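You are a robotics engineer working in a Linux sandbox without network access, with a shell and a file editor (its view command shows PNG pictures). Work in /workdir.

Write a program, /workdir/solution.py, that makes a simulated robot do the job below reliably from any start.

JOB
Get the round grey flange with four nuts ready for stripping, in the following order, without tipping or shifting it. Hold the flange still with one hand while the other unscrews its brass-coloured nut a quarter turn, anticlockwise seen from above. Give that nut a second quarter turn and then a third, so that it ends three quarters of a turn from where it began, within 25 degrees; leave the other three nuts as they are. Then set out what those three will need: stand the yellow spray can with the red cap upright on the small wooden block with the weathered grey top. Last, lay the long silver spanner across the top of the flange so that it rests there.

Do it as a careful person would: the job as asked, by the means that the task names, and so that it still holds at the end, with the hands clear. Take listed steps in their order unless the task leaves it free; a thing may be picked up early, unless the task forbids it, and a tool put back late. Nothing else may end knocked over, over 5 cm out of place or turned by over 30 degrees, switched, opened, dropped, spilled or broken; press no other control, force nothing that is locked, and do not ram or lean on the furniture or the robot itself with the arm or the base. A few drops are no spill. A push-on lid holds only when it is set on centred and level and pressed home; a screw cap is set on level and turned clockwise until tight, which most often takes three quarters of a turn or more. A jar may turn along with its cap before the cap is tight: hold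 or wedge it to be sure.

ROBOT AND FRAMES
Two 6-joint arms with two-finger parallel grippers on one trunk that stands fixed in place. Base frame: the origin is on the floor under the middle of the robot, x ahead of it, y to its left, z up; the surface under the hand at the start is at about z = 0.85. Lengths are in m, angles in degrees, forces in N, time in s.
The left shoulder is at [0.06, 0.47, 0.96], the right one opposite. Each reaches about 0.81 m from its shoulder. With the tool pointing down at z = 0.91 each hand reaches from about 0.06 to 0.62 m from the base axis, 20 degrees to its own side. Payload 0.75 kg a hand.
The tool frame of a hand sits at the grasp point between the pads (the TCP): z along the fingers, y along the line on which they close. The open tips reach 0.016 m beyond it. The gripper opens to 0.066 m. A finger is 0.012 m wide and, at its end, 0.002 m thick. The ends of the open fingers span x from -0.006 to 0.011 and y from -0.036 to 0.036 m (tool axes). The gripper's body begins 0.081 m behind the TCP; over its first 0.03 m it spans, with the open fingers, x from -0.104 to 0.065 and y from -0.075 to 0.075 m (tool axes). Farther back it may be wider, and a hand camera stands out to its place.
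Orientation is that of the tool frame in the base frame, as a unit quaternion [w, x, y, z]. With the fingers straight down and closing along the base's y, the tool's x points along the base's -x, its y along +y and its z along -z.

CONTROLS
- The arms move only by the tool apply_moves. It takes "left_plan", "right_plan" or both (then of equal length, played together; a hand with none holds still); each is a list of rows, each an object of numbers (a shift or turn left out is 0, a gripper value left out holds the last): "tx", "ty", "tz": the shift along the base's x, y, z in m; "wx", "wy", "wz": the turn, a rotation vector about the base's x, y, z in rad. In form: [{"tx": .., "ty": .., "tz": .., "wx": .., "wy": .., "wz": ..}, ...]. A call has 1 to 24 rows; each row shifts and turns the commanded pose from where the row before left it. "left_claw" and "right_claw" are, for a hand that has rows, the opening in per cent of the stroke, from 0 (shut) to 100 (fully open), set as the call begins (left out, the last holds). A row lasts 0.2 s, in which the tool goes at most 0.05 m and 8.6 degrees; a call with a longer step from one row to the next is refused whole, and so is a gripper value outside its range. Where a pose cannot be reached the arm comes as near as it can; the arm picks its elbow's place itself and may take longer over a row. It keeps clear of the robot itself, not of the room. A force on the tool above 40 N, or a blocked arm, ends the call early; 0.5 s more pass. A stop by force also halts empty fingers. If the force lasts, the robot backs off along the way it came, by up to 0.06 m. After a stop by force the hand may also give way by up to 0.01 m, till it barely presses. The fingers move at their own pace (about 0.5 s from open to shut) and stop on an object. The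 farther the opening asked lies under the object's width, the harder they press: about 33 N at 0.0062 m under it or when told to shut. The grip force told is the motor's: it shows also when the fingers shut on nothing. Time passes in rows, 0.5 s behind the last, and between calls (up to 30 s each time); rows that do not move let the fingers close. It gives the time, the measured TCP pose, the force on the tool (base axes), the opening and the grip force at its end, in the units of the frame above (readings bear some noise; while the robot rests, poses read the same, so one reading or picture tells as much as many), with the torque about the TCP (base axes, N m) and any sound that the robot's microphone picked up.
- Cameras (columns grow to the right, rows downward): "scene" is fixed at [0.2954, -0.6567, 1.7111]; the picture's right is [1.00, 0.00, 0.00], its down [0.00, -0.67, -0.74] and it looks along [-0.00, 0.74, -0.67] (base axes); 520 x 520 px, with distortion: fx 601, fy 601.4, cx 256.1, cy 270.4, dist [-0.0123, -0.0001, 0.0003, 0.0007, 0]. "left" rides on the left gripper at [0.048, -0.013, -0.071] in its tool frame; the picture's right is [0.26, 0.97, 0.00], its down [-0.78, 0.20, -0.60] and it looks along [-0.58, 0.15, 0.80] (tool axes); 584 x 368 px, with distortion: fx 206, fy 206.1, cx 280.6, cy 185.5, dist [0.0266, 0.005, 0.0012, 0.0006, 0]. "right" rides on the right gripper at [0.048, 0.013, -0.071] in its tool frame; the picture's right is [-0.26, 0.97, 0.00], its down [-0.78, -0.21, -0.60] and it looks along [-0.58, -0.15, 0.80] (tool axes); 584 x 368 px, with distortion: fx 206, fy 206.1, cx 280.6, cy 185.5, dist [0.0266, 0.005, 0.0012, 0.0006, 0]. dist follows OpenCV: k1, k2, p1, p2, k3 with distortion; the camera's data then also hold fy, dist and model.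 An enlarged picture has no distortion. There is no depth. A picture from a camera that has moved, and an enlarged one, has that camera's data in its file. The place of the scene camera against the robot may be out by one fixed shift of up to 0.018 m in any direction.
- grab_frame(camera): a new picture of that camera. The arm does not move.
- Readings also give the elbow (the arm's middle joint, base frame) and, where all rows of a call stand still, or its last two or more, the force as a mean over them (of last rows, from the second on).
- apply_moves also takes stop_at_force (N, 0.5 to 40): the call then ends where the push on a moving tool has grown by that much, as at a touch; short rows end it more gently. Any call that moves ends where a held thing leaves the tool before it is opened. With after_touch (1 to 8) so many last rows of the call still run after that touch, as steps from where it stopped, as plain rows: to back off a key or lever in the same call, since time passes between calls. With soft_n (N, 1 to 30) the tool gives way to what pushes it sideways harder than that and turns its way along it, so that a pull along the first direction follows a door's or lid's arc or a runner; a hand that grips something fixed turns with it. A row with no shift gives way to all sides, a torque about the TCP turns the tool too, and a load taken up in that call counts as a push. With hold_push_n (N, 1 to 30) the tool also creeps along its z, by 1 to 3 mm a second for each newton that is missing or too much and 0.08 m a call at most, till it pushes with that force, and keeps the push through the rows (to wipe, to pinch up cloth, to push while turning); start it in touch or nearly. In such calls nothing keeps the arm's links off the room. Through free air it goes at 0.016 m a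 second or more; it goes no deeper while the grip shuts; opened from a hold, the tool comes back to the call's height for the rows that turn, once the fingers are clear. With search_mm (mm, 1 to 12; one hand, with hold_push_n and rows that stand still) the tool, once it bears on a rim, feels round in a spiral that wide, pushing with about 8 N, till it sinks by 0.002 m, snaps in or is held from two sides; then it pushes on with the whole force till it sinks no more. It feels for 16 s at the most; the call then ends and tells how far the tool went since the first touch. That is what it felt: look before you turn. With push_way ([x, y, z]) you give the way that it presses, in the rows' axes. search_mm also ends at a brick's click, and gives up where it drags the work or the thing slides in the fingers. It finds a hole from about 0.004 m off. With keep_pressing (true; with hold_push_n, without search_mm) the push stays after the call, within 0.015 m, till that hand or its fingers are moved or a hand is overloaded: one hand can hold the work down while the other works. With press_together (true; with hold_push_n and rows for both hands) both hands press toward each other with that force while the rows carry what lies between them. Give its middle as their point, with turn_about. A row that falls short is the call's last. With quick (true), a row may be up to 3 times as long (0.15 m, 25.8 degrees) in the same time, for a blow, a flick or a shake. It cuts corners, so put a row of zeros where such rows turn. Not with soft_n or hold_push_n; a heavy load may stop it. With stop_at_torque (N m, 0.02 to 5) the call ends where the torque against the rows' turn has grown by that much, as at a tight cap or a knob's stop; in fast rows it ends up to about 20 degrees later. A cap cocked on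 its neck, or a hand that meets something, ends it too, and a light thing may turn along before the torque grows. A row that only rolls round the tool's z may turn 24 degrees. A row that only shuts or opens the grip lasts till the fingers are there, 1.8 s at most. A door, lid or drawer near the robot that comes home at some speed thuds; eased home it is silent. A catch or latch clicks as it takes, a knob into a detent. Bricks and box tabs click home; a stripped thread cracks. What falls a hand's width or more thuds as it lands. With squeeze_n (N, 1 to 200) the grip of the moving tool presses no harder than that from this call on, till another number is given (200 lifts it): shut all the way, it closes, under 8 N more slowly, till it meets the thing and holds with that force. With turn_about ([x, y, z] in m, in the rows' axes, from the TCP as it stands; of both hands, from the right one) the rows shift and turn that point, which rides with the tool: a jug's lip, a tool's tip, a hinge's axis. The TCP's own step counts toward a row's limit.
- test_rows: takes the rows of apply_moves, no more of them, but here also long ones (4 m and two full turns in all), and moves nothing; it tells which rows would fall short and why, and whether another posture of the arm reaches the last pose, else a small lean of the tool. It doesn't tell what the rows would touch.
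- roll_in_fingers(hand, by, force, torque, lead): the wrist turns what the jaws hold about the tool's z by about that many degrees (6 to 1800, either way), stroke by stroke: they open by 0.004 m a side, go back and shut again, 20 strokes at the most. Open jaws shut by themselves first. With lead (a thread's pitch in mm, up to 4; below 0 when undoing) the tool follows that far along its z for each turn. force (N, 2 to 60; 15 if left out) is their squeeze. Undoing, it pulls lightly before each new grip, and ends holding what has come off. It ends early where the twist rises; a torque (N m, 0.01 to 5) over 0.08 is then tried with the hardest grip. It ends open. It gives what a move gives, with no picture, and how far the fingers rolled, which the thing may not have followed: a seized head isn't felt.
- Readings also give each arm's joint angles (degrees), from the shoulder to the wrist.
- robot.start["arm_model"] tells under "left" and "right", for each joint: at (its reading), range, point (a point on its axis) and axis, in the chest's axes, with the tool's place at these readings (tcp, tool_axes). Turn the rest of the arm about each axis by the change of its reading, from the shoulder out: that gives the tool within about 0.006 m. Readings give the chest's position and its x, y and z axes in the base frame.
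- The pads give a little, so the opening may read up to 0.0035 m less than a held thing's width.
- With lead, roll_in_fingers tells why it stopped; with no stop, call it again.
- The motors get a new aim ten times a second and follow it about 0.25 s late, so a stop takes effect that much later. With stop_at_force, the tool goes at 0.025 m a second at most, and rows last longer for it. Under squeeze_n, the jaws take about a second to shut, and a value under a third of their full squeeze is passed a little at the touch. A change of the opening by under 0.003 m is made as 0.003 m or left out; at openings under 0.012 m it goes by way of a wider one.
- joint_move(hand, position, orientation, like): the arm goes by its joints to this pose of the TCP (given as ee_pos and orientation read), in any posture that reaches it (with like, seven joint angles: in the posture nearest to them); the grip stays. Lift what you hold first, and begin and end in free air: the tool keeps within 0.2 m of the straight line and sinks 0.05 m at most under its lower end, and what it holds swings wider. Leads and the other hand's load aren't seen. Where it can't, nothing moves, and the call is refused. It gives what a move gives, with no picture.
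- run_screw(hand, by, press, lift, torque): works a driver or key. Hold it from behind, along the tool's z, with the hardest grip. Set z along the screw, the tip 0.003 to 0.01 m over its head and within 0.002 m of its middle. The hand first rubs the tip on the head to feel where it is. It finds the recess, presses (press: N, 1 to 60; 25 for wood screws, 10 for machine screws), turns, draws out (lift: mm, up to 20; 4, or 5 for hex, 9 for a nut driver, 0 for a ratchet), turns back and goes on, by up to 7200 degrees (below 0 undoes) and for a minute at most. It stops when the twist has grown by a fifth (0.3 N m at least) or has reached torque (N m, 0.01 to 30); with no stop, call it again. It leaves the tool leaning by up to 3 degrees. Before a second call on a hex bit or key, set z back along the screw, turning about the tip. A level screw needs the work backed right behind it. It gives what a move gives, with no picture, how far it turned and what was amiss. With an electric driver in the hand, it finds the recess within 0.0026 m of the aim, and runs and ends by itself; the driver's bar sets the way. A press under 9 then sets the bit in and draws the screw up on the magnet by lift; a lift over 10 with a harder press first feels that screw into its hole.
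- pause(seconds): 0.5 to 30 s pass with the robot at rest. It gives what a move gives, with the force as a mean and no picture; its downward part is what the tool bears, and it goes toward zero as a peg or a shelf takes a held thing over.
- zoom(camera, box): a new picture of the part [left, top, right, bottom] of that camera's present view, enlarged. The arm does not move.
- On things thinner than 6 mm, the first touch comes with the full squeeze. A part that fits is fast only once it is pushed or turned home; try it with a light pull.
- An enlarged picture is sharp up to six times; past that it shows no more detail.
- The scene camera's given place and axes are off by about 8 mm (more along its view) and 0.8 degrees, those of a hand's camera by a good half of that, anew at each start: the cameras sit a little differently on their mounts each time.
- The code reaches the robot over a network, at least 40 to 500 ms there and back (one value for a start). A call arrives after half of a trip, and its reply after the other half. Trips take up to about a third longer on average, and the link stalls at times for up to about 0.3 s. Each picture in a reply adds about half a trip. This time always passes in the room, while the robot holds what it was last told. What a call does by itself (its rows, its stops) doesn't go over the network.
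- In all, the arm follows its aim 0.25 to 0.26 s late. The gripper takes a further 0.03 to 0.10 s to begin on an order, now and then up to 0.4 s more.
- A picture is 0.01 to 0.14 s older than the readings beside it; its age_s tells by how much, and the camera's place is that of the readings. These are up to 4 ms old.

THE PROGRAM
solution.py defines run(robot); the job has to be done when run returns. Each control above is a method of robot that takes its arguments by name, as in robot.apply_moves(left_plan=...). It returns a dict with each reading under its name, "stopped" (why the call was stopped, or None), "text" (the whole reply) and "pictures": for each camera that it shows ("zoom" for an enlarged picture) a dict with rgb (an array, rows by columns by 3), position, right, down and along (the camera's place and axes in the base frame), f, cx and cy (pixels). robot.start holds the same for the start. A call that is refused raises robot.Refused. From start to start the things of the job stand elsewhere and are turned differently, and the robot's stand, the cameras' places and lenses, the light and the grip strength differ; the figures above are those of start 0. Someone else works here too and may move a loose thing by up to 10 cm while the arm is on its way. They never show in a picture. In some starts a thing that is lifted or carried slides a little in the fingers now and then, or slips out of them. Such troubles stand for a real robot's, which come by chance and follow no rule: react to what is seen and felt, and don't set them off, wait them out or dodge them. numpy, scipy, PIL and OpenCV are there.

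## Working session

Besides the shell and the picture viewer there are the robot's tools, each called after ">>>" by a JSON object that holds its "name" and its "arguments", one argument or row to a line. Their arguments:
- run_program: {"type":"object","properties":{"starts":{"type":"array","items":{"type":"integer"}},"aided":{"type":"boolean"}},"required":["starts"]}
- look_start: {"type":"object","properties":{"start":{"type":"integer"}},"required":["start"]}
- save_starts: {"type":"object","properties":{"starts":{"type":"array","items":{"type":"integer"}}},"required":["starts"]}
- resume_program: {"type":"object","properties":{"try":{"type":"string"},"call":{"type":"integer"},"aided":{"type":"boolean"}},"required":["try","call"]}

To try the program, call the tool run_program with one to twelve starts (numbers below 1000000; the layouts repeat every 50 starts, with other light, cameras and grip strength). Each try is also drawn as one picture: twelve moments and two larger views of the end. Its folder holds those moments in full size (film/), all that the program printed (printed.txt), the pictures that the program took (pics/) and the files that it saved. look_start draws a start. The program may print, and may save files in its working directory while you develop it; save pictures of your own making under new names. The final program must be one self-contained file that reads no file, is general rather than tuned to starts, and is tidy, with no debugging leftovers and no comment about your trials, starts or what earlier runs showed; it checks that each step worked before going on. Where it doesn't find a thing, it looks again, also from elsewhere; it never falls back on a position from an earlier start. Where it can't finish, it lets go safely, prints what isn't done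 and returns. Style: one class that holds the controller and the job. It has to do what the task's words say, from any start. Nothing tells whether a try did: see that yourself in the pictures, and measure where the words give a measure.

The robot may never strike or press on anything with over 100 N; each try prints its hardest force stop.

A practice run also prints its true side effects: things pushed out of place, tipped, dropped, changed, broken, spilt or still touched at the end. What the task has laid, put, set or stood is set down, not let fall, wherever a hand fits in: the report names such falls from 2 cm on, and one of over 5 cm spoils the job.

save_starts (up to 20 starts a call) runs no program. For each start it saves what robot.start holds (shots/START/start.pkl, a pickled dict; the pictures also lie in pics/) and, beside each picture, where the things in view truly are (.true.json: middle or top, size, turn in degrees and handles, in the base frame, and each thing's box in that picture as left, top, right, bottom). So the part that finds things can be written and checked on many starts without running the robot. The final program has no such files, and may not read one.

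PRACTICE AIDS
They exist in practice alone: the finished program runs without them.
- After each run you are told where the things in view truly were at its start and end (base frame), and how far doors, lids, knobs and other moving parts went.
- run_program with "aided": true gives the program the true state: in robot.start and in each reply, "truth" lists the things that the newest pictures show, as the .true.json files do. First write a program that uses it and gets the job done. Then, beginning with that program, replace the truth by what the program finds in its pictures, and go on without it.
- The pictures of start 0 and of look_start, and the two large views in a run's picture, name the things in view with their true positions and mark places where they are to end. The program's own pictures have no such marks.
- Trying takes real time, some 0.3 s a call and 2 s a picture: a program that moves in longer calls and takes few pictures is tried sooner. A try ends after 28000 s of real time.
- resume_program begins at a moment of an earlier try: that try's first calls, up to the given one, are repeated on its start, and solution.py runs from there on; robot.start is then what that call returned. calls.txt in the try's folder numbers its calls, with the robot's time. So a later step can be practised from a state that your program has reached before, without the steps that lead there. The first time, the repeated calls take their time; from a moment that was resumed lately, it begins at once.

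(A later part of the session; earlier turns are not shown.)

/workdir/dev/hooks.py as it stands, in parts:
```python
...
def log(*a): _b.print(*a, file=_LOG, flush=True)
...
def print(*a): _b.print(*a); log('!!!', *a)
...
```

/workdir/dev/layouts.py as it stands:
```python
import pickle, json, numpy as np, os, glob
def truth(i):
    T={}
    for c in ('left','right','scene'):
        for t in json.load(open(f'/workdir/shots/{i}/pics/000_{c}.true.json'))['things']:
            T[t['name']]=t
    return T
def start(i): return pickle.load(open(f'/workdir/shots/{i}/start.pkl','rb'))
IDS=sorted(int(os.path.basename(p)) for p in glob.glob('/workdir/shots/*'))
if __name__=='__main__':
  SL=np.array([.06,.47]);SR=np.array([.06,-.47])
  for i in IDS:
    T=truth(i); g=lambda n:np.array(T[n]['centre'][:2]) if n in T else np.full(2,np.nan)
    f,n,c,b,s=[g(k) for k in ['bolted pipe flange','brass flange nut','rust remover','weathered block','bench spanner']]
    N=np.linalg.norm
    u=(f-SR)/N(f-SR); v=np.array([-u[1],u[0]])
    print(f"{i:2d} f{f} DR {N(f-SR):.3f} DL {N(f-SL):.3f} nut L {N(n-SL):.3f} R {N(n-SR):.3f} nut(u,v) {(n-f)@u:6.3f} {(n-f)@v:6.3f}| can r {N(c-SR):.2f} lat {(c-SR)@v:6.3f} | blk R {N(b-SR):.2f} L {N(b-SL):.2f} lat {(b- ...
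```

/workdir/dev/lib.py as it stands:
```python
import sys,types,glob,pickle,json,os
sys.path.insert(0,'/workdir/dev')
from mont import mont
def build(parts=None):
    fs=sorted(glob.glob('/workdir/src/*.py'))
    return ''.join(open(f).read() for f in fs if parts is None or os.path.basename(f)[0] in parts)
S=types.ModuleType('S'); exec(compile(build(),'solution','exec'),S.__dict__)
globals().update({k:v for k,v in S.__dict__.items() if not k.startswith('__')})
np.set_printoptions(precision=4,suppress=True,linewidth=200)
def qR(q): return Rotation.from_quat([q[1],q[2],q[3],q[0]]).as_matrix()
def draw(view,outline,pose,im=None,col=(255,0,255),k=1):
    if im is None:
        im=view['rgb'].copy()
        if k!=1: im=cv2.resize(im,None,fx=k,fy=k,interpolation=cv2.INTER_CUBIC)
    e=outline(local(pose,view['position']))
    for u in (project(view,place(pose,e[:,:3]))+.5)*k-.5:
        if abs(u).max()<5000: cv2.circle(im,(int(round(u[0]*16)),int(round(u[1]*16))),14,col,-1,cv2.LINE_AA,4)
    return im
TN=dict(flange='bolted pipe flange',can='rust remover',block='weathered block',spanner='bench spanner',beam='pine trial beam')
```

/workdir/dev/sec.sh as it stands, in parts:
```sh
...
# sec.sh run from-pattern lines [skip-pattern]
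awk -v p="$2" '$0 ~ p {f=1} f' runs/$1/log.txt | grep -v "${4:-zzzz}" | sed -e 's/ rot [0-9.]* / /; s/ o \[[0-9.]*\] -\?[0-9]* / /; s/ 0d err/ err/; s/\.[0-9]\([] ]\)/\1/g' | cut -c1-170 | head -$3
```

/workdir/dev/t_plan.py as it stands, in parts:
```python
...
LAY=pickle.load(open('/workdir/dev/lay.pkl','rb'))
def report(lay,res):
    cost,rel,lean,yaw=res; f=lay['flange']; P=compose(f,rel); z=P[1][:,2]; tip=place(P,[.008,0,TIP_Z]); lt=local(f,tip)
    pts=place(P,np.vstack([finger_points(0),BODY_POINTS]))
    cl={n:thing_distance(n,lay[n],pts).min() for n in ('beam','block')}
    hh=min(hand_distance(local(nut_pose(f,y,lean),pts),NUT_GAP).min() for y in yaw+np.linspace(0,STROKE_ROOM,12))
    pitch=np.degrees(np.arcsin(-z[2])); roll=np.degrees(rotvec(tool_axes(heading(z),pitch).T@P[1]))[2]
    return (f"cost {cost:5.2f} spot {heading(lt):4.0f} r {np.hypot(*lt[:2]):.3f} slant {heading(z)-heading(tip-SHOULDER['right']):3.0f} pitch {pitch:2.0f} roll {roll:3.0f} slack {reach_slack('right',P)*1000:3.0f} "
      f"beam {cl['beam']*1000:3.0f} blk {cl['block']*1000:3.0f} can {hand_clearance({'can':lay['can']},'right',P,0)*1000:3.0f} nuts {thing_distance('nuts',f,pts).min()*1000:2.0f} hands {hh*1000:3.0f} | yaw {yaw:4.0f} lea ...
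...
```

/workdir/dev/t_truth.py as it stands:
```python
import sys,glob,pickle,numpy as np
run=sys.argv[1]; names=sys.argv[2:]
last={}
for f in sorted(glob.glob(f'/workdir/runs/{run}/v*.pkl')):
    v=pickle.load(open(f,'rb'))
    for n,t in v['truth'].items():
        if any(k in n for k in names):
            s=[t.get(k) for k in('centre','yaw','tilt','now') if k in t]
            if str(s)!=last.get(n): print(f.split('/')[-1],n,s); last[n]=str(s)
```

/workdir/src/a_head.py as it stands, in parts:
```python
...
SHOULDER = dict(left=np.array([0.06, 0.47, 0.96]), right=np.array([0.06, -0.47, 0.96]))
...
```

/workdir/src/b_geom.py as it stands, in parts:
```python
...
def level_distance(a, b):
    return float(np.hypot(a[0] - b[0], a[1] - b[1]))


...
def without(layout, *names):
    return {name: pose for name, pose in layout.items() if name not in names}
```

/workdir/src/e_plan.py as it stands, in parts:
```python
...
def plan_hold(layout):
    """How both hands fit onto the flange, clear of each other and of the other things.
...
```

View /workdir/runs/012_start0/film.png

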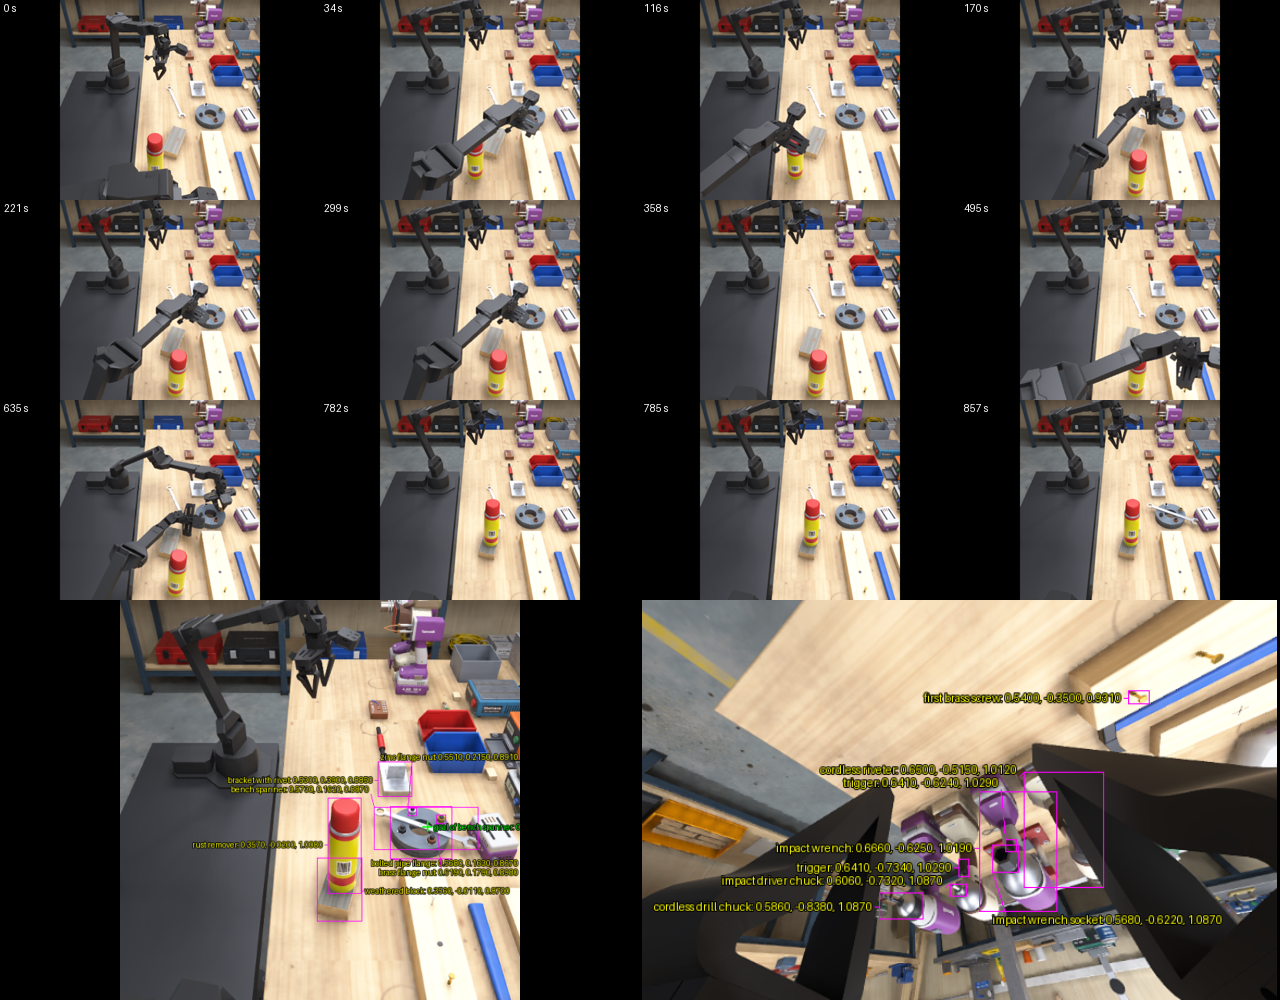

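```bash
cd /workdir && for r in 230,296 339,372 425,452 502,530; do sed -n ${r}p runs/012_start0/log.txt | grep -v "^  v\|settle\|locate\|face_brass\|fit_nut\|level\|skew\|stroke" | sed -e 's/ rot [0-9.]* / /; s/ 0d err/ err/' | cut -c1-175; echo ...; done; cat dev/t_plan.py
```

```text
== hold_flange
#102 t299 R1 right_claw=0.0 [444.4 11.6 1017.1] cmd [0.0 0.0 0.0] err [-0.4 0.6 -2.9] F [7 10 5] gap 0.0 26N o [1158.0] 1 
#103 t304 R24 [520.3 113.5 964.6] cmd [75.0 102.6 -55.4] 68d err [0.9 -0.7 2.9] F [-13 -25 -0] gap 0.0 26N o [1158.2] 2 
#104 t305 R3 [521.3 114.2 952.7] cmd [-0.2 1.7 -14.4] err [1.2 -1.0 2.5] F [-5 -8 5] gap 0.0 26N o [1158.3] 2 
  > fit (([554.6 181.2 861.5] yaw 17.6 tilt 2.4), 0.8333, 0.6279) moved [-15.1 10.4 11.5]
#106 t307 R5 [505.2 119.8 906.2] cmd [-16.1 7.5 -17.2] 2d err [0.0 -1.9 -29.3] F [14 25 -4] gap 0.0 26N o [1158.3] 1 
#107 t308 R5 [504.7 123.0 932.6] cmd [-0.0 1.9 24.3] err [-0.5 1.3 2.1] F [-3 -8 -6] gap 0.0 26N o [1158.4] 1 
  > fit (([554.3 178.8 849.5] yaw 17.6 tilt 0.7), 0.8357, 0.6744) moved [-0.5 1.5 -0.5]
#109 t310 R3 [503.6 122.4 918.2] cmd [0.5 -0.6 -11.2] 1d err [-1.6 0.0 -3.2] F [14 28 -6] gap 0.0 26N o [1158.5] 2 
#110 t312 R10 hold_push_n=8 keep_pressing=True [501.0 117.8 905.1] cmd [0.0 0.0 0.0] err [-2.6 -4.6 -13.1] F [13 24 0] gap 0.0 26N o [1158.5] 1 
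#111 t315 R10 hold_push_n=8 keep_pressing=True [500.1 115.9 903.5] cmd [0.0 0.0 0.0] err [-0.9 -1.9 -1.6] F [10 17 10] gap 0.0 26N o [1158.6] 2 
#112 t316 L1 left_claw=51.5 [307.4 377.2 1158.7] cmd [0.0 0.0 0.0] err [0.0 0.1 0.1] F [2 -2 -1] gap 34.1 0N o [903.4] 11 
#113 t322 L24 [573.1 208.7 997.1] cmd [268.3 -170.6 -158.5] 75d err [-2.6 2.1 -3.1] F [-22 12 -8] gap 34.1 0N o [901.9] 12 
  = turned 0.0 truth 0.0 nut in tool [-17.5 22.8 109.8]
#116 t324 L9 [608.5 181.0 953.7] cmd [36.0 -29.9 -43.1] 7d err [-0.6 2.2 -0.3] F [-21 13 -4] gap 34.1 0N o [882.7] 9 
#117 t325 L3 [610.4 177.8 942.7] cmd [0.6 -2.2 -14.9] err [1.3 -1.0 3.9] F [5 -2 6] gap 34.1 0N o [882.5] 9 
  = turned -0.8 truth 0.0 nut in tool [3.0 -1.9 43.7]
#120 t327 L3 [610.0 175.8 930.6] cmd [-0.7 -1.0 -12.9] 1d err [0.3 -1.0 0.8] F [5 -2 6] gap 34.1 0N o [882.2] 8 
#121 t328 L4 [612.9 174.1 909.8] cmd [5.7 -1.8 -16.7] err [-2.8 0.1 -4.1] F [-8 6 2] gap 34.1 0N o [882.2] 8 
#122 t330 L2 [615.7 172.7 906.2] cmd [2.8 -0.1 -3.1] err [0.0 -1.3 -0.5] F [-28 16 -4] gap 34.1 0N o [882.1] 9 
  = turned 0.6 truth 0.0 nut in tool [2.6 1.7 6.5]
#124 t331 L1 left_claw=0.0 [615.6 172.6 905.7] cmd [0.0 0.0 0.0] err [-0.1 -0.1 -0.5] F [-28 15 0] gap 20.4 33N o [881.9] 9 
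#125 t332 L6 [618.1 173.8 904.9] cmd [0.0 0.0 0.0] 33d err [2.5 1.2 -0.8] F [20 -9 10] gap 19.7 33N o [880.9] 9 
#126 t333 L1 left_claw=51.5 [618.4 174.0 904.1] cmd [0.0 0.0 0.0] err [0.3 0.2 -0.8] F [25 -12 11] gap 33.4 0N o [880.4] 9 
  = turned 30.8 truth 32.0 nut in tool [1.5 1.0 4.0]
!!! Trouble: the right hand has lost its hold.
== withdraw
#128 t336 L11 [597.7 182.6 955.9] cmd [-20.2 10.9 76.6] 1d err [-0.5 -2.3 -24.8] F [0 -1 -8] gap 33.6 0N o [880.0] 8 
#129 t342 L24 [310.7 379.1 1186.7] cmd [-293.4 198.5 202.5] 36d err [6.4 -2.0 28.3] F [8 -4 5] gap 33.6 0N o [879.6] 9 
#130 t343 L1 [310.6 379.2 1186.7] cmd [0.0 0.0 0.0] err [-0.1 0.1 0.0] F [8 -4 4] gap 33.6 0N o [879.5] 8 
#131 t344 L1 left_claw=100.0 [309.6 379.5 1187.6] cmd [0.0 0.0 0.0] err [-1.0 0.3 0.9] F [10 -5 10] gap 65.5 0N o [879.5] 8 
#132 t346 R9 [495.1 107.4 911.8] cmd [0.0 0.0 80.0] 1d err [-6.3 0.2 -47.7] F [1 2 -8] gap 0.0 26N o [1187.4] 8 
#133 t348 R6 [499.9 111.7 965.0] cmd [6.3 -0.2 47.7] err [-1.5 4.5 5.5] F [-2 -4 -6] gap 0.0 26N o [1187.4] 7 
#134 t353 R24 [541.6 -325.7 1102.9] cmd [34.5 -441.6 115.7] 36d err [7.2 4.2 22.2] F [16 8 4] gap 0.0 26N o [1187.2] 4 
#135 t357 R14 [311.9 -560.5 1197.7] cmd [-230.1 -229.0 85.7] 22d err [0.4 -5.8 9.1] F [4 1 -6] gap 0.0 26N o [1187.9] -5 
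...
== hold_flange
#150 t399 R1 right_claw=0.0 [445.3 12.0 1019.8] cmd [0.0 0.0 0.0] err [-1.2 0.0 -1.5] F [-14 -16 -7] gap 0.0 25N o [1156.0] 1 
#151 t405 R24 [508.0 124.3 959.5] cmd [62.7 113.5 -58.3] 75d err [-0.0 -1.2 -2.0] F [-4 -8 3] gap 0.0 26N o [1156.3] 0 
#152 t406 R3 [507.9 124.1 937.6] cmd [0.2 1.4 -11.2] err [-0.3 -1.6 -10.7] F [5 9 1] gap 0.0 25N o [1156.3] 2 
#153 t407 R3 [506.8 126.7 951.3] cmd [0.3 1.6 8.9] err [-1.4 1.0 4.8] F [-1 -9 1] gap 0.0 26N o [1156.4] 1 
  > fit (([553.5 184.0 860.3] yaw 17.6 tilt 2.9), 0.8533, 0.7132) moved [-5.6 5.7 10.3]
#155 t408 R4 [504.1 125.4 909.8] cmd [-3.5 0.1 -17.0] 3d err [0.8 -1.4 -24.5] F [14 28 -5] gap 0.0 26N o [1156.4] 1 
#156 t410 R4 [504.0 128.1 942.7] cmd [-0.8 1.4 19.6] err [0.7 1.3 13.3] F [-1 -4 -4] gap 0.0 26N o [1156.5] 1 
#157 t411 R3 [502.4 125.7 918.1] cmd [-0.7 -1.3 -11.4] err [-0.9 -1.1 -13.2] F [10 18 -5] gap 0.0 26N o [1156.5] 1 
#158 t412 R3 [503.4 128.3 946.3] cmd [0.9 1.1 11.3] err [0.1 1.5 16.9] F [-6 -15 -2] gap 0.0 26N o [1156.7] 2 
  > fit (([552.5 180.0 849.7] yaw 17.6 tilt 0.3), 0.8773, 0.6744) moved [-1.7 0.7 -0.3]
#160 t414 R4 [501.1 126.0 908.9] cmd [-1.4 -1.1 -20.4] err [-0.9 -1.2 -17.0] F [16 31 -6] gap 0.0 25N o [1156.8] 1 
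#161 t415 R3 [501.9 127.8 926.0] cmd [0.9 1.2 10.3] err [-0.1 0.6 6.8] F [-4 -9 -5] gap 0.0 26N o [1156.8] 0 
#162 t418 R10 hold_push_n=8 keep_pressing=True [498.9 122.4 905.0] cmd [0.0 0.0 0.0] err [-3.0 -5.4 -21.0] F [13 27 -1] gap 0.0 26N o [1156.9] 0 
#163 t420 R10 hold_push_n=8 keep_pressing=True [496.6 120.7 903.4] cmd [0.0 0.0 0.0] err [-2.3 -1.7 -1.6] F [10 18 9] gap 0.0 26N o [1157.0] 1 
#164 t421 L1 left_claw=51.5 [307.9 378.5 1157.0] cmd [0.0 0.0 0.0] err [0.2 0.9 0.0] F [5 -1 3] gap 33.6 0N o [903.3] 10 
#165 t427 L24 [574.4 210.3 998.1] cmd [269.2 -171.8 -155.6] 77d err [-2.7 3.6 -3.3] F [-24 13 -8] gap 33.6 0N o [903.0] 11 
  = turned 33.0 truth 32.0 nut in tool [-19.8 26.0 109.7]
...
  = turned 90.5 truth 89.2 nut in tool [2.9 -6.9 60.7]
#198 t462 L5 [608.0 178.8 911.4] cmd [-0.1 -0.1 -24.3] 3d err [-2.0 2.8 -24.3] F [29 -14 1] gap 34.3 0N o [902.9] 12 
#199 t464 L4 [612.1 175.4 951.1] cmd [2.0 -2.8 16.0] err [2.1 -0.6 23.7] F [-22 12 -4] gap 34.3 0N o [902.9] 12 
#200 t465 L4 [609.5 176.7 907.8] cmd [-2.1 0.6 -18.5] err [-0.5 0.7 -24.8] F [34 -18 2] gap 34.3 0N o [902.9] 12 
#201 t467 L4 [611.2 175.2 952.4] cmd [0.5 -0.7 19.6] err [1.2 -0.8 25.0] F [-22 12 -4] gap 34.3 0N o [902.8] 13 
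#202 t468 L5 [613.1 173.8 904.4] cmd [4.1 -1.7 -31.2] err [-2.2 0.3 -16.8] F [25 -13 2] gap 34.3 0N o [902.9] 12 
#203 t469 L2 [615.1 172.8 917.8] cmd [2.2 -0.3 1.8] err [-0.2 -0.7 11.6] F [-23 12 -5] gap 34.3 0N o [902.9] 13 
#204 t470 L3 [616.2 172.1 909.1] cmd [0.2 0.7 -8.7] err [0.9 -1.4 -0.0] F [15 -8 4] gap 34.3 0N o [902.8] 13 
  = turned 89.8 truth 89.2 nut in tool [3.3 -1.2 9.4]
#206 t472 L1 left_claw=0.0 [614.7 173.1 905.9] cmd [0.0 0.0 0.0] err [-1.5 1.0 -3.2] F [24 -14 10] gap 20.4 33N o [901.4] 12 
#207 t474 L6 [616.5 172.4 906.9] cmd [0.0 0.0 0.0] 33d err [1.8 -0.7 1.0] F [-2 2 -0] gap 20.4 33N o [876.0] 4 
#208 t475 L1 left_claw=51.5 [615.2 173.4 908.2] cmd [0.0 0.0 0.0] err [-1.3 1.0 1.3] F [16 -9 4] gap 34.3 0N o [874.8] 6 
  = turned 125.1 truth 125.0 nut in tool [1.3 3.3 9.1]
!!! Trouble: the right hand has lost its hold.
== withdraw
#210 t478 L12 [598.4 181.9 992.1] cmd [-19.3 10.1 77.5] 1d err [2.5 -1.6 6.4] F [-18 10 -6] gap 34.3 0N o [874.7] 6 
...
== hold_flange
#232 t542 R1 right_claw=0.0 [450.2 10.9 1016.6] cmd [0.0 0.0 0.0] err [-0.2 0.5 -3.8] F [-2 -2 -1] gap 0.0 26N o [1158.3] 2 
#233 t547 R24 [508.3 124.9 962.8] cmd [60.1 115.2 -55.4] 75d err [-2.0 -1.2 1.6] F [-11 -24 0] gap 0.0 26N o [1158.6] 1 
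#234 t548 R3 [509.0 127.0 949.6] cmd [2.0 1.2 -13.6] err [-1.3 0.9 0.4] F [2 4 5] gap 0.0 26N o [1158.6] 1 
  > fit (([552.1 184.1 860.0] yaw 17.6 tilt 2.8), 0.8989, 0.6899) moved [-9.0 6.4 10.0]
#236 t550 R4 [503.6 125.4 904.9] cmd [-6.8 1.2 -16.1] 3d err [1.4 -2.8 -28.6] F [10 15 -6] gap 0.0 26N o [1158.7] 1 
#237 t552 R5 [502.9 129.8 940.4] cmd [-1.4 2.8 24.2] err [0.7 1.6 11.3] F [-6 -15 -2] gap 0.0 25N o [1158.8] 2 
#238 t553 R3 [501.1 127.3 915.4] cmd [-0.7 -1.6 -10.2] err [-1.1 -0.9 -14.8] F [16 30 -5] gap 0.0 26N o [1158.8] 2 
#239 t554 R3 [502.6 130.9 949.3] cmd [1.1 0.9 13.7] err [0.4 2.7 20.2] F [-8 -18 -2] gap 0.0 26N o [1159.0] 1 
  > fit (([552.1 180.6 849.3] yaw 17.6 tilt 0.4), 0.9039, 0.6899) moved [-0.9 0.8 -0.7]
#241 t556 R4 [499.5 127.9 906.7] cmd [-0.7 -2.3 -22.8] err [-2.4 -0.7 -19.8] F [14 30 -6] gap 0.0 25N o [1159.1] 2 
#242 t557 R3 [501.0 129.4 921.5] cmd [2.4 0.7 11.8] err [-0.9 0.8 3.0] F [-3 -6 -6] gap 0.0 26N o [1159.1] -0 
#243 t559 R10 hold_push_n=8 keep_pressing=True [498.7 123.9 903.9] cmd [0.0 0.0 0.0] err [-2.3 -5.5 -17.6] F [12 25 -1] gap 0.0 26N o [1159.2] 1 
#244 t562 R10 hold_push_n=8 keep_pressing=True [496.2 122.1 902.4] cmd [0.0 0.0 0.0] err [-2.5 -1.8 -1.5] F [11 20 8] gap 0.0 26N o [1159.3] 1 
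#245 t563 L1 left_claw=51.5 [306.9 378.0 1159.3] cmd [0.0 0.0 0.0] err [-0.1 0.0 0.0] F [4 -3 4] gap 34.1 0N o [902.1] 10 
#246 t569 L24 [572.9 211.7 997.7] cmd [269.9 -169.3 -158.1] 78d err [-3.9 3.0 -3.5] F [-23 12 -7] gap 34.1 0N o [901.9] 11 
...
from lib import *
from layouts import IDS
import time
LAY=pickle.load(open('/workdir/dev/lay.pkl','rb'))
def report(lay,res):
    cost,rel,lean,yaw=res; f=lay['flange']; P=compose(f,rel); z=P[1][:,2]; tip=place(P,[.008,0,TIP_Z]); lt=local(f,tip)
    pts=place(P,np.vstack([finger_points(0),BODY_POINTS]))
    cl={n:thing_distance(n,lay[n],pts).min() for n in ('beam','block')}
    hh=min(hand_distance(local(nut_pose(f,y,lean),pts),NUT_GAP).min() for y in yaw+np.linspace(0,STROKE_ROOM,12))
    pitch=np.degrees(np.arcsin(-z[2])); roll=np.degrees(rotvec(tool_axes(heading(z),pitch).T@P[1]))[2]
    return (f"cost {cost:5.2f} spot {heading(lt):4.0f} r {np.hypot(*lt[:2]):.3f} slant {heading(z)-heading(tip-SHOULDER['right']):3.0f} pitch {pitch:2.0f} roll {roll:3.0f} slack {reach_slack('right',P)*1000:3.0f} "
      f"beam {cl['beam']*1000:3.0f} blk {cl['block']*1000:3.0f} can {hand_clearance({'can':lay['can']},'right',P,0)*1000:3.0f} nuts {thing_distance('nuts',f,pts).min()*1000:2.0f} hands {hh*1000:3.0f} | yaw {yaw:4.0f} lean {np.hypot(*lean):2.0f} slack {reach_slack('left',nut_pose(f,yaw,lean))*1000:2.0f}")
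def one(i):
    lay=LAY[i]; t0=time.time(); res=plan_hold(lay); dt=time.time()-t0
    s=f'{i:2d} '+report(lay,res)+f' {dt:.0f}s'
    if hand_clearance({'can':lay['can']},'right',compose(lay['flange'],res[1]),0)<.027: s+='\n-- '+report(lay,plan_hold({k:v for k,v in lay.items() if k!='can'}))
    return s
if __name__=='__main__':
    from multiprocessing import Pool
    for s in Pool(2).imap(one,[int(a) for a in sys.argv[1:]] or IDS): print(s,flush=True)
```

```bash
cd /workdir && for s in 2 7 3; do python3 dev/t_truth.py 012_start$s "pipe flange"; done; cat > dev/around.sh <<'E'
#!/bin/bash
# around.sh run pattern before after
grep -B$3 -A$4 -m1 -- "$2" runs/$1/log.txt | grep -v "settle\|locate\|face_brass\|fit_nut\|level\|skew\|stroke" | sed -e 's/ rot [0-9.]* / /; s/ 0d err/ err/' | cut -c1-175
E
chmod +x dev/around.sh
```

```text
v000_left.pkl bolted pipe flange [[0.49, 0.148, 0.867], -120.0, 0]
v057_left.pkl bolted pipe flange [[0.489, 0.149, 0.867], -120.0, 0]
v077_left.pkl bolted pipe flange [[0.489, 0.149, 0.867], -119.0, 0]
v100_left.pkl bolted pipe flange [[0.488, 0.15, 0.867], -118.0, 0]
v105_left.pkl bolted pipe flange [[0.487, 0.15, 0.867], -118.0, 0]
v127_left.pkl bolted pipe flange [[0.487, 0.151, 0.867], -117.0, 0]
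v132_left.pkl bolted pipe flange [[0.486, 0.151, 0.867], -117.0, 0]
v000_left.pkl bolted pipe flange [[0.553, 0.119, 0.867], 90.0, 0]
v087_left.pkl bolted pipe flange [[0.552, 0.119, 0.867], 89.0, 0]
v091_left.pkl bolted pipe flange [[0.551, 0.119, 0.867], 89.0, 0]
v104_left.pkl bolted pipe flange [[0.552, 0.119, 0.867], 89.0, 0]
v112_left.pkl bolted pipe flange [[0.551, 0.119, 0.867], 89.0, 0]
v131_left.pkl bolted pipe flange [[0.551, 0.119, 0.867], 88.0, 0]
v000_left.pkl bolted pipe flange [[0.458, 0.18, 0.867], -172.0, 0]
v044_left.pkl bolted pipe flange [[0.458, 0.18, 0.867], -171.0, 0]
v071_left.pkl bolted pipe flange [[0.458, 0.181, 0.867], -171.0, 0]
v076_left.pkl bolted pipe flange [[0.458, 0.18, 0.867], -171.0, 0]
v089_left.pkl bolted pipe flange [[0.458, 0.181, 0.867], -171.0, 0]
```

```bash
cd /workdir && dev/around.sh 012_start2 v057_left 22 3; echo; dev/around.sh 012_start2 v100_left 14 14; echo; dev/around.sh 012_start2 v127_left 14 14; echo; dev/around.sh 012_start7 v087_left 18 12
```

```text
  v046_left
  v047_left
  = turned 21.0 truth 20.4 nut in tool [-2.7 0.2 33.5]
#48 t97 L2 [538.2 163.4 932.2] cmd [2.0 4.1 -4.5] 1d err [0.1 -1.6 3.8] F [9 -7 2] gap 34.3 0N o [901.5] 13 
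#49 t98 L3 [540.0 164.5 921.0] cmd [2.3 0.0 -17.8] err [-0.5 1.1 6.6] F [11 -8 5] gap 34.3 0N o [901.5] 12 
#50 t100 L2 [540.7 164.2 914.4] cmd [0.5 -1.1 -10.5] err [0.2 0.8 3.9] F [7 -5 5] gap 34.3 0N o [901.5] 13 
#51 t101 L2 [541.3 164.1 910.2] cmd [-0.2 -0.8 -6.2] err [0.8 0.7 2.0] F [3 -3 6] gap 34.3 0N o [901.5] 13 
#52 t102 L2 [540.9 164.2 906.2] cmd [-0.8 -0.7 -3.5] err [0.4 0.8 -0.5] F [5 -3 6] gap 34.3 0N o [901.5] 14 
  v053_left
  = turned 21.6 truth 20.4 nut in tool [2.3 -1.1 6.8]
#54 t103 L1 left_claw=0.0 [541.7 163.7 906.1] cmd [0.0 0.0 0.0] err [0.8 -0.5 -0.1] F [-2 1 4] gap 19.9 25N o [901.6] 14 
#55 t105 L6 [540.8 164.0 905.5] cmd [0.0 0.0 0.0] 33d err [-0.9 0.3 -0.6] F [-0 -0 7] gap 19.9 25N o [901.6] 13 
#56 t107 L1 left_claw=51.5 [540.8 163.9 905.6] cmd [0.0 0.0 0.0] err [0.0 -0.1 0.1] F [-3 2 -1] gap 33.5 0N o [901.6] 13 
  v057_left
  = turned 54.9 truth 52.4 nut in tool [2.5 1.7 5.8]

#91 t148 L2 [536.8 167.1 929.2] cmd [1.3 3.2 -2.0] err [0.3 0.3 0.7] F [21 -15 1] gap 34.3 0N o [901.6] 12 
#92 t149 L3 [538.5 165.9 921.4] cmd [2.0 -2.0 -15.8] err [-0.3 0.8 8.0] F [19 -12 3] gap 34.3 0N o [901.6] 13 
#93 t150 L2 [539.8 165.3 915.5] cmd [0.3 -0.8 -10.7] err [1.0 0.2 4.8] F [14 -9 5] gap 34.3 0N o [901.6] 12 
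#94 t151 L2 [539.9 165.2 911.0] cmd [-1.0 -0.2 -6.9] err [1.1 0.1 2.4] F [12 -8 5] gap 34.3 0N o [901.6] 11 
#95 t152 L2 [538.2 166.2 903.5] cmd [-1.1 -0.1 -3.9] err [-0.6 1.1 -3.6] F [16 -10 4] gap 34.3 0N o [901.6] 12 
  v096_left
  = turned 143.4 truth 141.0 nut in tool [1.1 -2.8 3.9]
#97 t154 L1 left_claw=0.0 [539.4 165.6 903.3] cmd [0.0 0.0 0.0] err [1.2 -0.6 -0.2] F [-5 4 -2] gap 19.5 25N o [901.7] 12 
#98 t156 L6 [538.4 165.7 903.6] cmd [0.0 0.0 0.0] 33d err [-1.0 0.1 0.3] F [-14 10 -3] gap 19.1 25N o [901.8] 12 
#99 t157 L1 left_claw=51.5 [537.1 167.4 904.4] cmd [0.0 0.0 0.0] err [-1.3 1.7 0.8] F [-18 13 -6] gap 34.3 0N o [901.6] 12 
  v100_left
  = turned 171.1 truth 172.6 nut in tool [2.6 -0.2 4.7]
#101 t159 L2 [536.8 166.1 904.8] cmd [-0.6 -0.0 2.2] 3d err [0.3 -1.3 -1.8] F [-3 3 -2] gap 34.3 0N o [901.6] 13 
#102 t160 L1 left_claw=0.0 [538.3 165.9 904.9] cmd [0.0 0.0 0.0] err [1.5 -0.2 0.1] F [3 -1 0] gap 19.5 24N o [901.6] 12 
#103 t161 L3 [538.0 166.0 905.0] cmd [0.0 0.0 0.0] 9d err [-0.3 0.1 0.1] F [1 0 -0] gap 19.5 25N o [901.7] 12 
#104 t162 L1 left_claw=51.5 [537.5 165.9 905.1] cmd [0.0 0.0 0.0] err [-0.5 -0.1 0.1] F [-3 4 -2] gap 34.3 0N o [901.6] 14 
  v105_left
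  = turned 182.8 truth 177.9 nut in tool [1.1 1.4 5.2]
#106 t164 L2 [535.0 167.2 901.8] cmd [-2.2 1.6 1.4] 3d err [-0.3 -0.3 -4.7] F [14 -9 -0] gap 34.3 0N o [901.6] 13 
#107 t165 L2 [533.5 168.0 901.9] cmd [0.3 0.3 4.7] err [-1.8 0.5 -4.6] F [-7 4 -7] gap 34.3 0N o [901.6] 14 

  = turned 200.4 truth 200.0 nut in tool [0.2 -4.0 32.6]
#120 t181 L3 [537.1 166.5 933.9] cmd [4.3 -2.1 -17.5] 1d err [0.6 -0.9 19.3] F [-4 2 1] gap 34.3 0N o [901.6] 12 
#121 t182 L3 [537.2 166.9 918.0] cmd [-0.6 0.9 -18.7] err [0.7 -0.5 2.8] F [11 -7 6] gap 34.3 0N o [901.6] 13 
#122 t183 L2 [536.5 167.5 909.5] cmd [-0.7 0.5 -8.4] err [-0.0 0.1 -0.1] F [9 -6 6] gap 34.3 0N o [901.6] 13 
  v123_left
  = turned 200.4 truth 200.0 nut in tool [0.9 -0.9 9.7]
#124 t185 L1 left_claw=0.0 [537.6 167.0 909.2] cmd [0.0 0.0 0.0] err [1.1 -0.5 -0.3] F [9 -6 4] gap 19.9 25N o [901.6] 14 
#125 t187 L6 [536.9 167.1 909.1] cmd [0.0 0.0 0.0] 33d err [-0.7 0.1 -0.1] F [-3 2 0] gap 19.9 25N o [901.6] 12 
#126 t188 L1 left_claw=51.5 [536.9 168.7 909.4] cmd [0.0 0.0 0.0] err [0.0 1.6 0.3] F [-3 2 0] gap 33.9 0N o [901.6] 12 
  v127_left
  = turned 230.6 truth 231.9 nut in tool [2.8 1.3 9.4]
#128 t189 L2 [535.7 169.2 904.4] cmd [-1.6 -0.2 -2.6] 3d err [0.4 0.7 -2.4] F [13 -9 3] gap 33.9 0N o [901.6] 13 
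#129 t190 L1 left_claw=0.0 [536.8 170.0 903.7] cmd [0.0 0.0 0.0] err [1.1 0.8 -0.7] F [-6 5 -0] gap 19.5 25N o [901.7] 13 
#130 t192 L6 [535.2 169.8 903.5] cmd [0.0 0.0 0.0] 32d err [-1.6 -0.2 -0.2] F [-17 12 -0] gap 19.1 25N o [901.6] 12 
#131 t194 L1 left_claw=51.5 [534.9 169.5 903.9] cmd [0.0 0.0 0.0] err [-0.3 -0.3 0.4] F [-3 2 2] gap 34.3 0N o [901.6] 13 
  v132_left
  = turned 263.0 truth 260.7 nut in tool [3.4 1.6 4.0]
#133 t196 L4 [531.7 172.2 930.0] cmd [-3.1 1.6 32.9] 2d err [-0.1 1.1 -6.8] F [-14 10 -7] gap 34.3 0N o [901.6] 12 
#134 t198 L11 [532.6 167.6 928.5] cmd [0.0 -2.0 6.7] 60d err [0.9 -2.6 -8.2] F [17 -12 -1] gap 34.3 0N o [901.6] 12 

#76 t162 L3 [514.2 86.3 920.8] cmd [-1.4 -7.7 -10.1] err [2.2 1.8 10.7] F [15 -9 2] gap 33.9 0N o [900.3] 13 
#77 t164 L3 [511.7 84.0 908.3] cmd [-2.2 -1.8 -10.5] err [-0.3 -0.5 -2.0] F [22 -15 3] gap 33.9 0N o [900.3] 12 
  v078_left
#79 t166 L1 left_claw=0.0 [511.5 84.5 908.3] cmd [0.0 0.0 0.0] err [-0.2 0.5 0.0] F [-6 5 -0] gap 20.6 24N o [900.3] 13 
#80 t167 L3 [511.8 83.9 908.5] cmd [0.0 0.0 0.0] 11d err [0.3 -0.6 0.2] F [24 -15 4] gap 20.4 24N o [900.3] 13 
#81 t169 L1 left_claw=51.5 [512.1 83.9 910.6] cmd [0.0 0.0 0.0] err [0.3 0.0 2.1] F [-19 14 -5] gap 34.4 0N o [900.3] 13 
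  v082_left
  = turned 93.1 truth 93.0 nut in tool [1.4 0.8 11.6]
#83 t170 L2 [510.5 82.0 909.7] cmd [-0.2 -0.9 -3.8] 1d err [-1.4 -1.0 2.9] F [9 -6 2] gap 34.4 0N o [900.3] 13 
#84 t172 L1 left_claw=0.0 [510.3 82.6 908.7] cmd [0.0 0.0 0.0] err [-0.2 0.6 -1.0] F [24 -16 8] gap 20.4 24N o [900.3] 12 
#85 t174 L6 [512.1 80.6 909.8] cmd [0.0 0.0 0.0] 33d err [1.8 -2.0 1.1] F [-15 9 -5] gap 19.4 24N o [900.4] 12 
#86 t176 L1 left_claw=51.5 [512.0 80.7 909.7] cmd [0.0 0.0 0.0] err [-0.1 0.1 -0.1] F [7 -5 2] gap 34.3 0N o [900.3] 13 
  v087_left
  = turned 125.5 truth 126.4 nut in tool [2.9 0.1 9.7]
#88 t177 L1 left_claw=0.0 [512.0 80.7 910.0] cmd [0.0 0.0 0.0] err [0.0 0.0 0.3] F [-25 17 -3] gap 19.3 25N o [900.4] 13 
#89 t179 L4 [512.0 80.8 910.9] cmd [0.0 0.0 0.0] 15d err [0.0 0.1 0.9] F [-19 14 -6] gap 18.9 24N o [900.6] 12 
#90 t181 L1 left_claw=51.5 [512.1 80.8 910.8] cmd [0.0 0.0 0.0] err [0.1 0.0 -0.1] F [-4 2 -2] gap 33.9 0N o [900.4] 12 
  v091_left
  = turned 141.9 truth 142.0 nut in tool [3.4 -0.4 10.7]
#92 t184 L5 [509.0 85.7 926.3] cmd [1.0 6.9 24.8] 1d err [-4.1 -2.0 -9.3] F [-7 5 -7] gap 33.9 0N o [900.4] 12 
```

```bash
cd /workdir/dev && cat > t_plan2.py <<'E'
from t_plan import *
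def one(i):
    lay=LAY[i]; t0=time.time(); res=plan_hold(without(lay,'can')); dt=time.time()-t0
    return f'{i:2d} d{level_distance(lay["flange"][0],SHOULDER["right"])*1000:.0f} '+report(lay,res)+f' {dt:.0f}s'
if __name__=='__main__':
    from multiprocessing import Pool
    ids=[int(a) for a in sys.argv[1:]] or sorted(IDS,key=lambda i:-level_distance(LAY[i]["flange"][0],SHOULDER["right"]))
    for s in Pool(2).imap(one,ids): print(s,flush=True)
E
OMP_NUM_THREADS=1 python3 t_plan2.py
```

```text
11 d863 cost  2.06 spot  164 r 0.070 slant  -4 pitch 21 roll -45 slack   3 beam  19 blk  24 can  83 nuts  9 hands  91 | yaw  -54 lean  0 slack 49 33s
23 d859 cost  4.49 spot  111 r 0.071 slant   0 pitch 25 roll  -8 slack   4 beam  -1 blk  -1 can -25 nuts 11 hands  65 | yaw  -48 lean  1 slack 85 33s
26 d829 cost  1.06 spot  -64 r 0.066 slant  13 pitch 32 roll -18 slack  11 beam  13 blk  13 can  -5 nuts 10 hands  32 | yaw   33 lean 17 slack 27 32s
19 d812 cost  0.03 spot  151 r 0.060 slant  -2 pitch 29 roll  -1 slack  23 beam  48 blk 126 can 147 nuts 10 hands  74 | yaw  -81 lean  0 slack 48 11s
 0 d811 cost  0.77 spot -151 r 0.065 slant -22 pitch 37 roll  45 slack  12 beam  17 blk  17 can -39 nuts 17 hands  31 | yaw -120 lean 18 slack 24 21s
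14 d808 cost  1.74 spot  -33 r 0.070 slant -19 pitch 25 roll -42 slack  12 beam  31 blk  49 can  -7 nuts 20 hands  14 | yaw  -59 lean 19 slack 19 32s
 1 d808 cost  0.04 spot  151 r 0.060 slant  -2 pitch 30 roll  -1 slack  25 beam  27 blk  84 can 106 nuts 10 hands  32 | yaw -104 lean  6 slack 44 11s
34 d804 cost  0.02 spot -151 r 0.060 slant   3 pitch 34 roll  -5 slack  23 beam  25 blk  88 can  76 nuts 10 hands  70 | yaw   -0 lean  0 slack 83 11s
10 d799 cost  0.39 spot  -63 r 0.065 slant -24 pitch 25 roll  -4 slack  22 beam  45 blk  27 can 163 nuts 13 hands  26 | yaw   -6 lean 16 slack 28 11s
 5 d795 cost  0.07 spot -129 r 0.060 slant  -6 pitch 36 roll  -1 slack  30 beam  25 blk  92 can  54 nuts 20 hands  45 | yaw  -27 lean 11 slack 38 10s
 8 d792 cost  0.01 spot -151 r 0.060 slant  -2 pitch 40 roll   0 slack  29 beam  25 blk  33 can  47 nuts 12 hands  55 | yaw   51 lean  4 slack 45 10s
29 d790 cost  0.60 spot  -56 r 0.065 slant -26 pitch 27 roll -28 slack  30 beam  37 blk 103 can 120 nuts 17 hands  24 | yaw  -47 lean 18 slack 17 10s
21 d786 cost  0.00 spot  152 r 0.060 slant  -1 pitch 41 roll  -0 slack  29 beam  67 blk 131 can 135 nuts 10 hands  55 | yaw  -66 lean  0 slack 58 10s
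20 d783 cost  0.06 spot -119 r 0.060 slant -10 pitch 32 roll  -3 slack  40 beam 126 blk  76 can 120 nuts 11 hands  37 | yaw  -42 lean 10 slack 39 10s
32 d783 cost  0.44 spot  149 r 0.059 slant -11 pitch 36 roll -18 slack  25 beam  25 blk  60 can  33 nuts 11 hands  31 | yaw -111 lean 19 slack 17 10s
13 d779 cost  0.01 spot  117 r 0.060 slant -15 pitch 41 roll   1 slack  31 beam  25 blk  76 can 121 nuts 10 hands  47 | yaw   -2 lean  1 slack 49 11s
 6 d779 cost  2.17 spot   20 r 0.069 slant -12 pitch 46 roll  51 slack  35 beam  17 blk  17 can  33 nuts 12 hands  10 | yaw -161 lean 20 slack 45 33s
12 d770 cost  0.01 spot  151 r 0.060 slant  14 pitch 44 roll  -4 slack  28 beam  30 blk  25 can -20 nuts 10 hands  49 | yaw  -11 lean  0 slack 87 11s
28 d770 cost  0.01 spot  151 r 0.059 slant   0 pitch 45 roll   0 slack  36 beam  41 blk  37 can 108 nuts 10 hands  52 | yaw   49 lean  4 slack 45 11s
16 d769 cost  0.02 spot  118 r 0.060 slant  -7 pitch 43 roll   3 slack  42 beam  25 blk 148 can  85 nuts 10 hands  40 | yaw   34 lean  6 slack 43 11s
 7 d768 cost  0.94 spot  -51 r 0.070 slant -34 pitch 27 roll -24 slack  14 beam  60 blk  55 can 154 nuts 27 hands  21 | yaw  -59 lean 16 slack 19 32s
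30 d765 cost  0.05 spot  121 r 0.060 slant  -4 pitch 42 roll   1 slack  49 beam  25 blk  94 can 106 nuts 13 hands  46 | yaw   48 lean 10 slack 39 11s
 3 d762 cost  0.01 spot -142 r 0.060 slant  -9 pitch 38 roll  -3 slack  32 beam  82 blk  25 can  82 nuts 19 hands  29 | yaw  -23 lean  2 slack 46 11s
 4 d753 cost  0.22 spot  -61 r 0.062 slant -41 pitch 25 roll  46 slack  26 beam 113 blk  95 can 211 nuts 16 hands  27 | yaw  -58 lean 11 slack 41 11s
 2 d753 cost  0.02 spot -137 r 0.060 slant  -0 pitch 42 roll   0 slack  61 beam  25 blk  45 can  58 nuts 24 hands  53 | yaw   47 lean  7 slack 42 11s
25 d751 cost  0.10 spot -118 r 0.060 slant  -5 pitch 33 roll   0 slack  83 beam  41 blk  48 can  73 nuts 10 hands  45 | yaw   27 lean 13 slack 35 11s
17 d747 cost  1.20 spot  -63 r 0.069 slant -40 pitch 24 roll  -2 slack  37 beam 118 blk  23 can 125 nuts 16 hands  25 | yaw   -9 lean 23 slack 12 32s
22 d736 cost  0.45 spot   49 r 0.067 slant   2 pitch 26 roll  48 slack 110 beam  24 blk  28 can -26 nuts 27 hands  23 | yaw -116 lean 14 slack 105 11s
18 d735 cost  0.07 spot   59 r 0.061 slant -12 pitch 27 roll   0 slack 110 beam 201 blk  24 can 156 nuts 15 hands  28 | yaw  -45 lean  8 slack 241 11s
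27 d722 cost  0.07 spot  -64 r 0.060 slant  -1 pitch 27 roll  -0 slack 127 beam  43 blk  33 can  -2 nuts 10 hands  31 | yaw   41 lean  9 slack 40 11s
15 d717 cost  0.30 spot   63 r 0.060 slant  -2 pitch 33 roll   2 slack 121 beam  25 blk  35 can  95 nuts 10 hands  29 | yaw   36 lean 18 slack 23 11s
33 d705 cost  0.13 spot  119 r 0.065 slant  39 pitch 25 roll  -2 slack  24 beam  28 blk  31 can -43 nuts 10 hands  32 | yaw   26 lean  4 slack 120 11s
24 d702 cost  0.00 spot  134 r 0.056 slant  -4 pitch 44 roll   0 slack  92 beam 112 blk  25 can 151 nuts 22 hands  49 | yaw   34 lean  1 slack 133 11s
31 d642 cost  0.00 spot  119 r 0.060 slant -10 pitch 43 roll   1 slack 159 beam 185 blk  25 can 105 nuts 10 hands  50 | yaw   31 lean  1 slack 188 11s
 9 d603 cost  0.03 spot  147 r 0.060 slant  19 pitch 52 roll   7 slack 147 beam  48 blk  25 can  -4 nuts 13 hands  30 | yaw   19 lean  6 slack 118 11s
```

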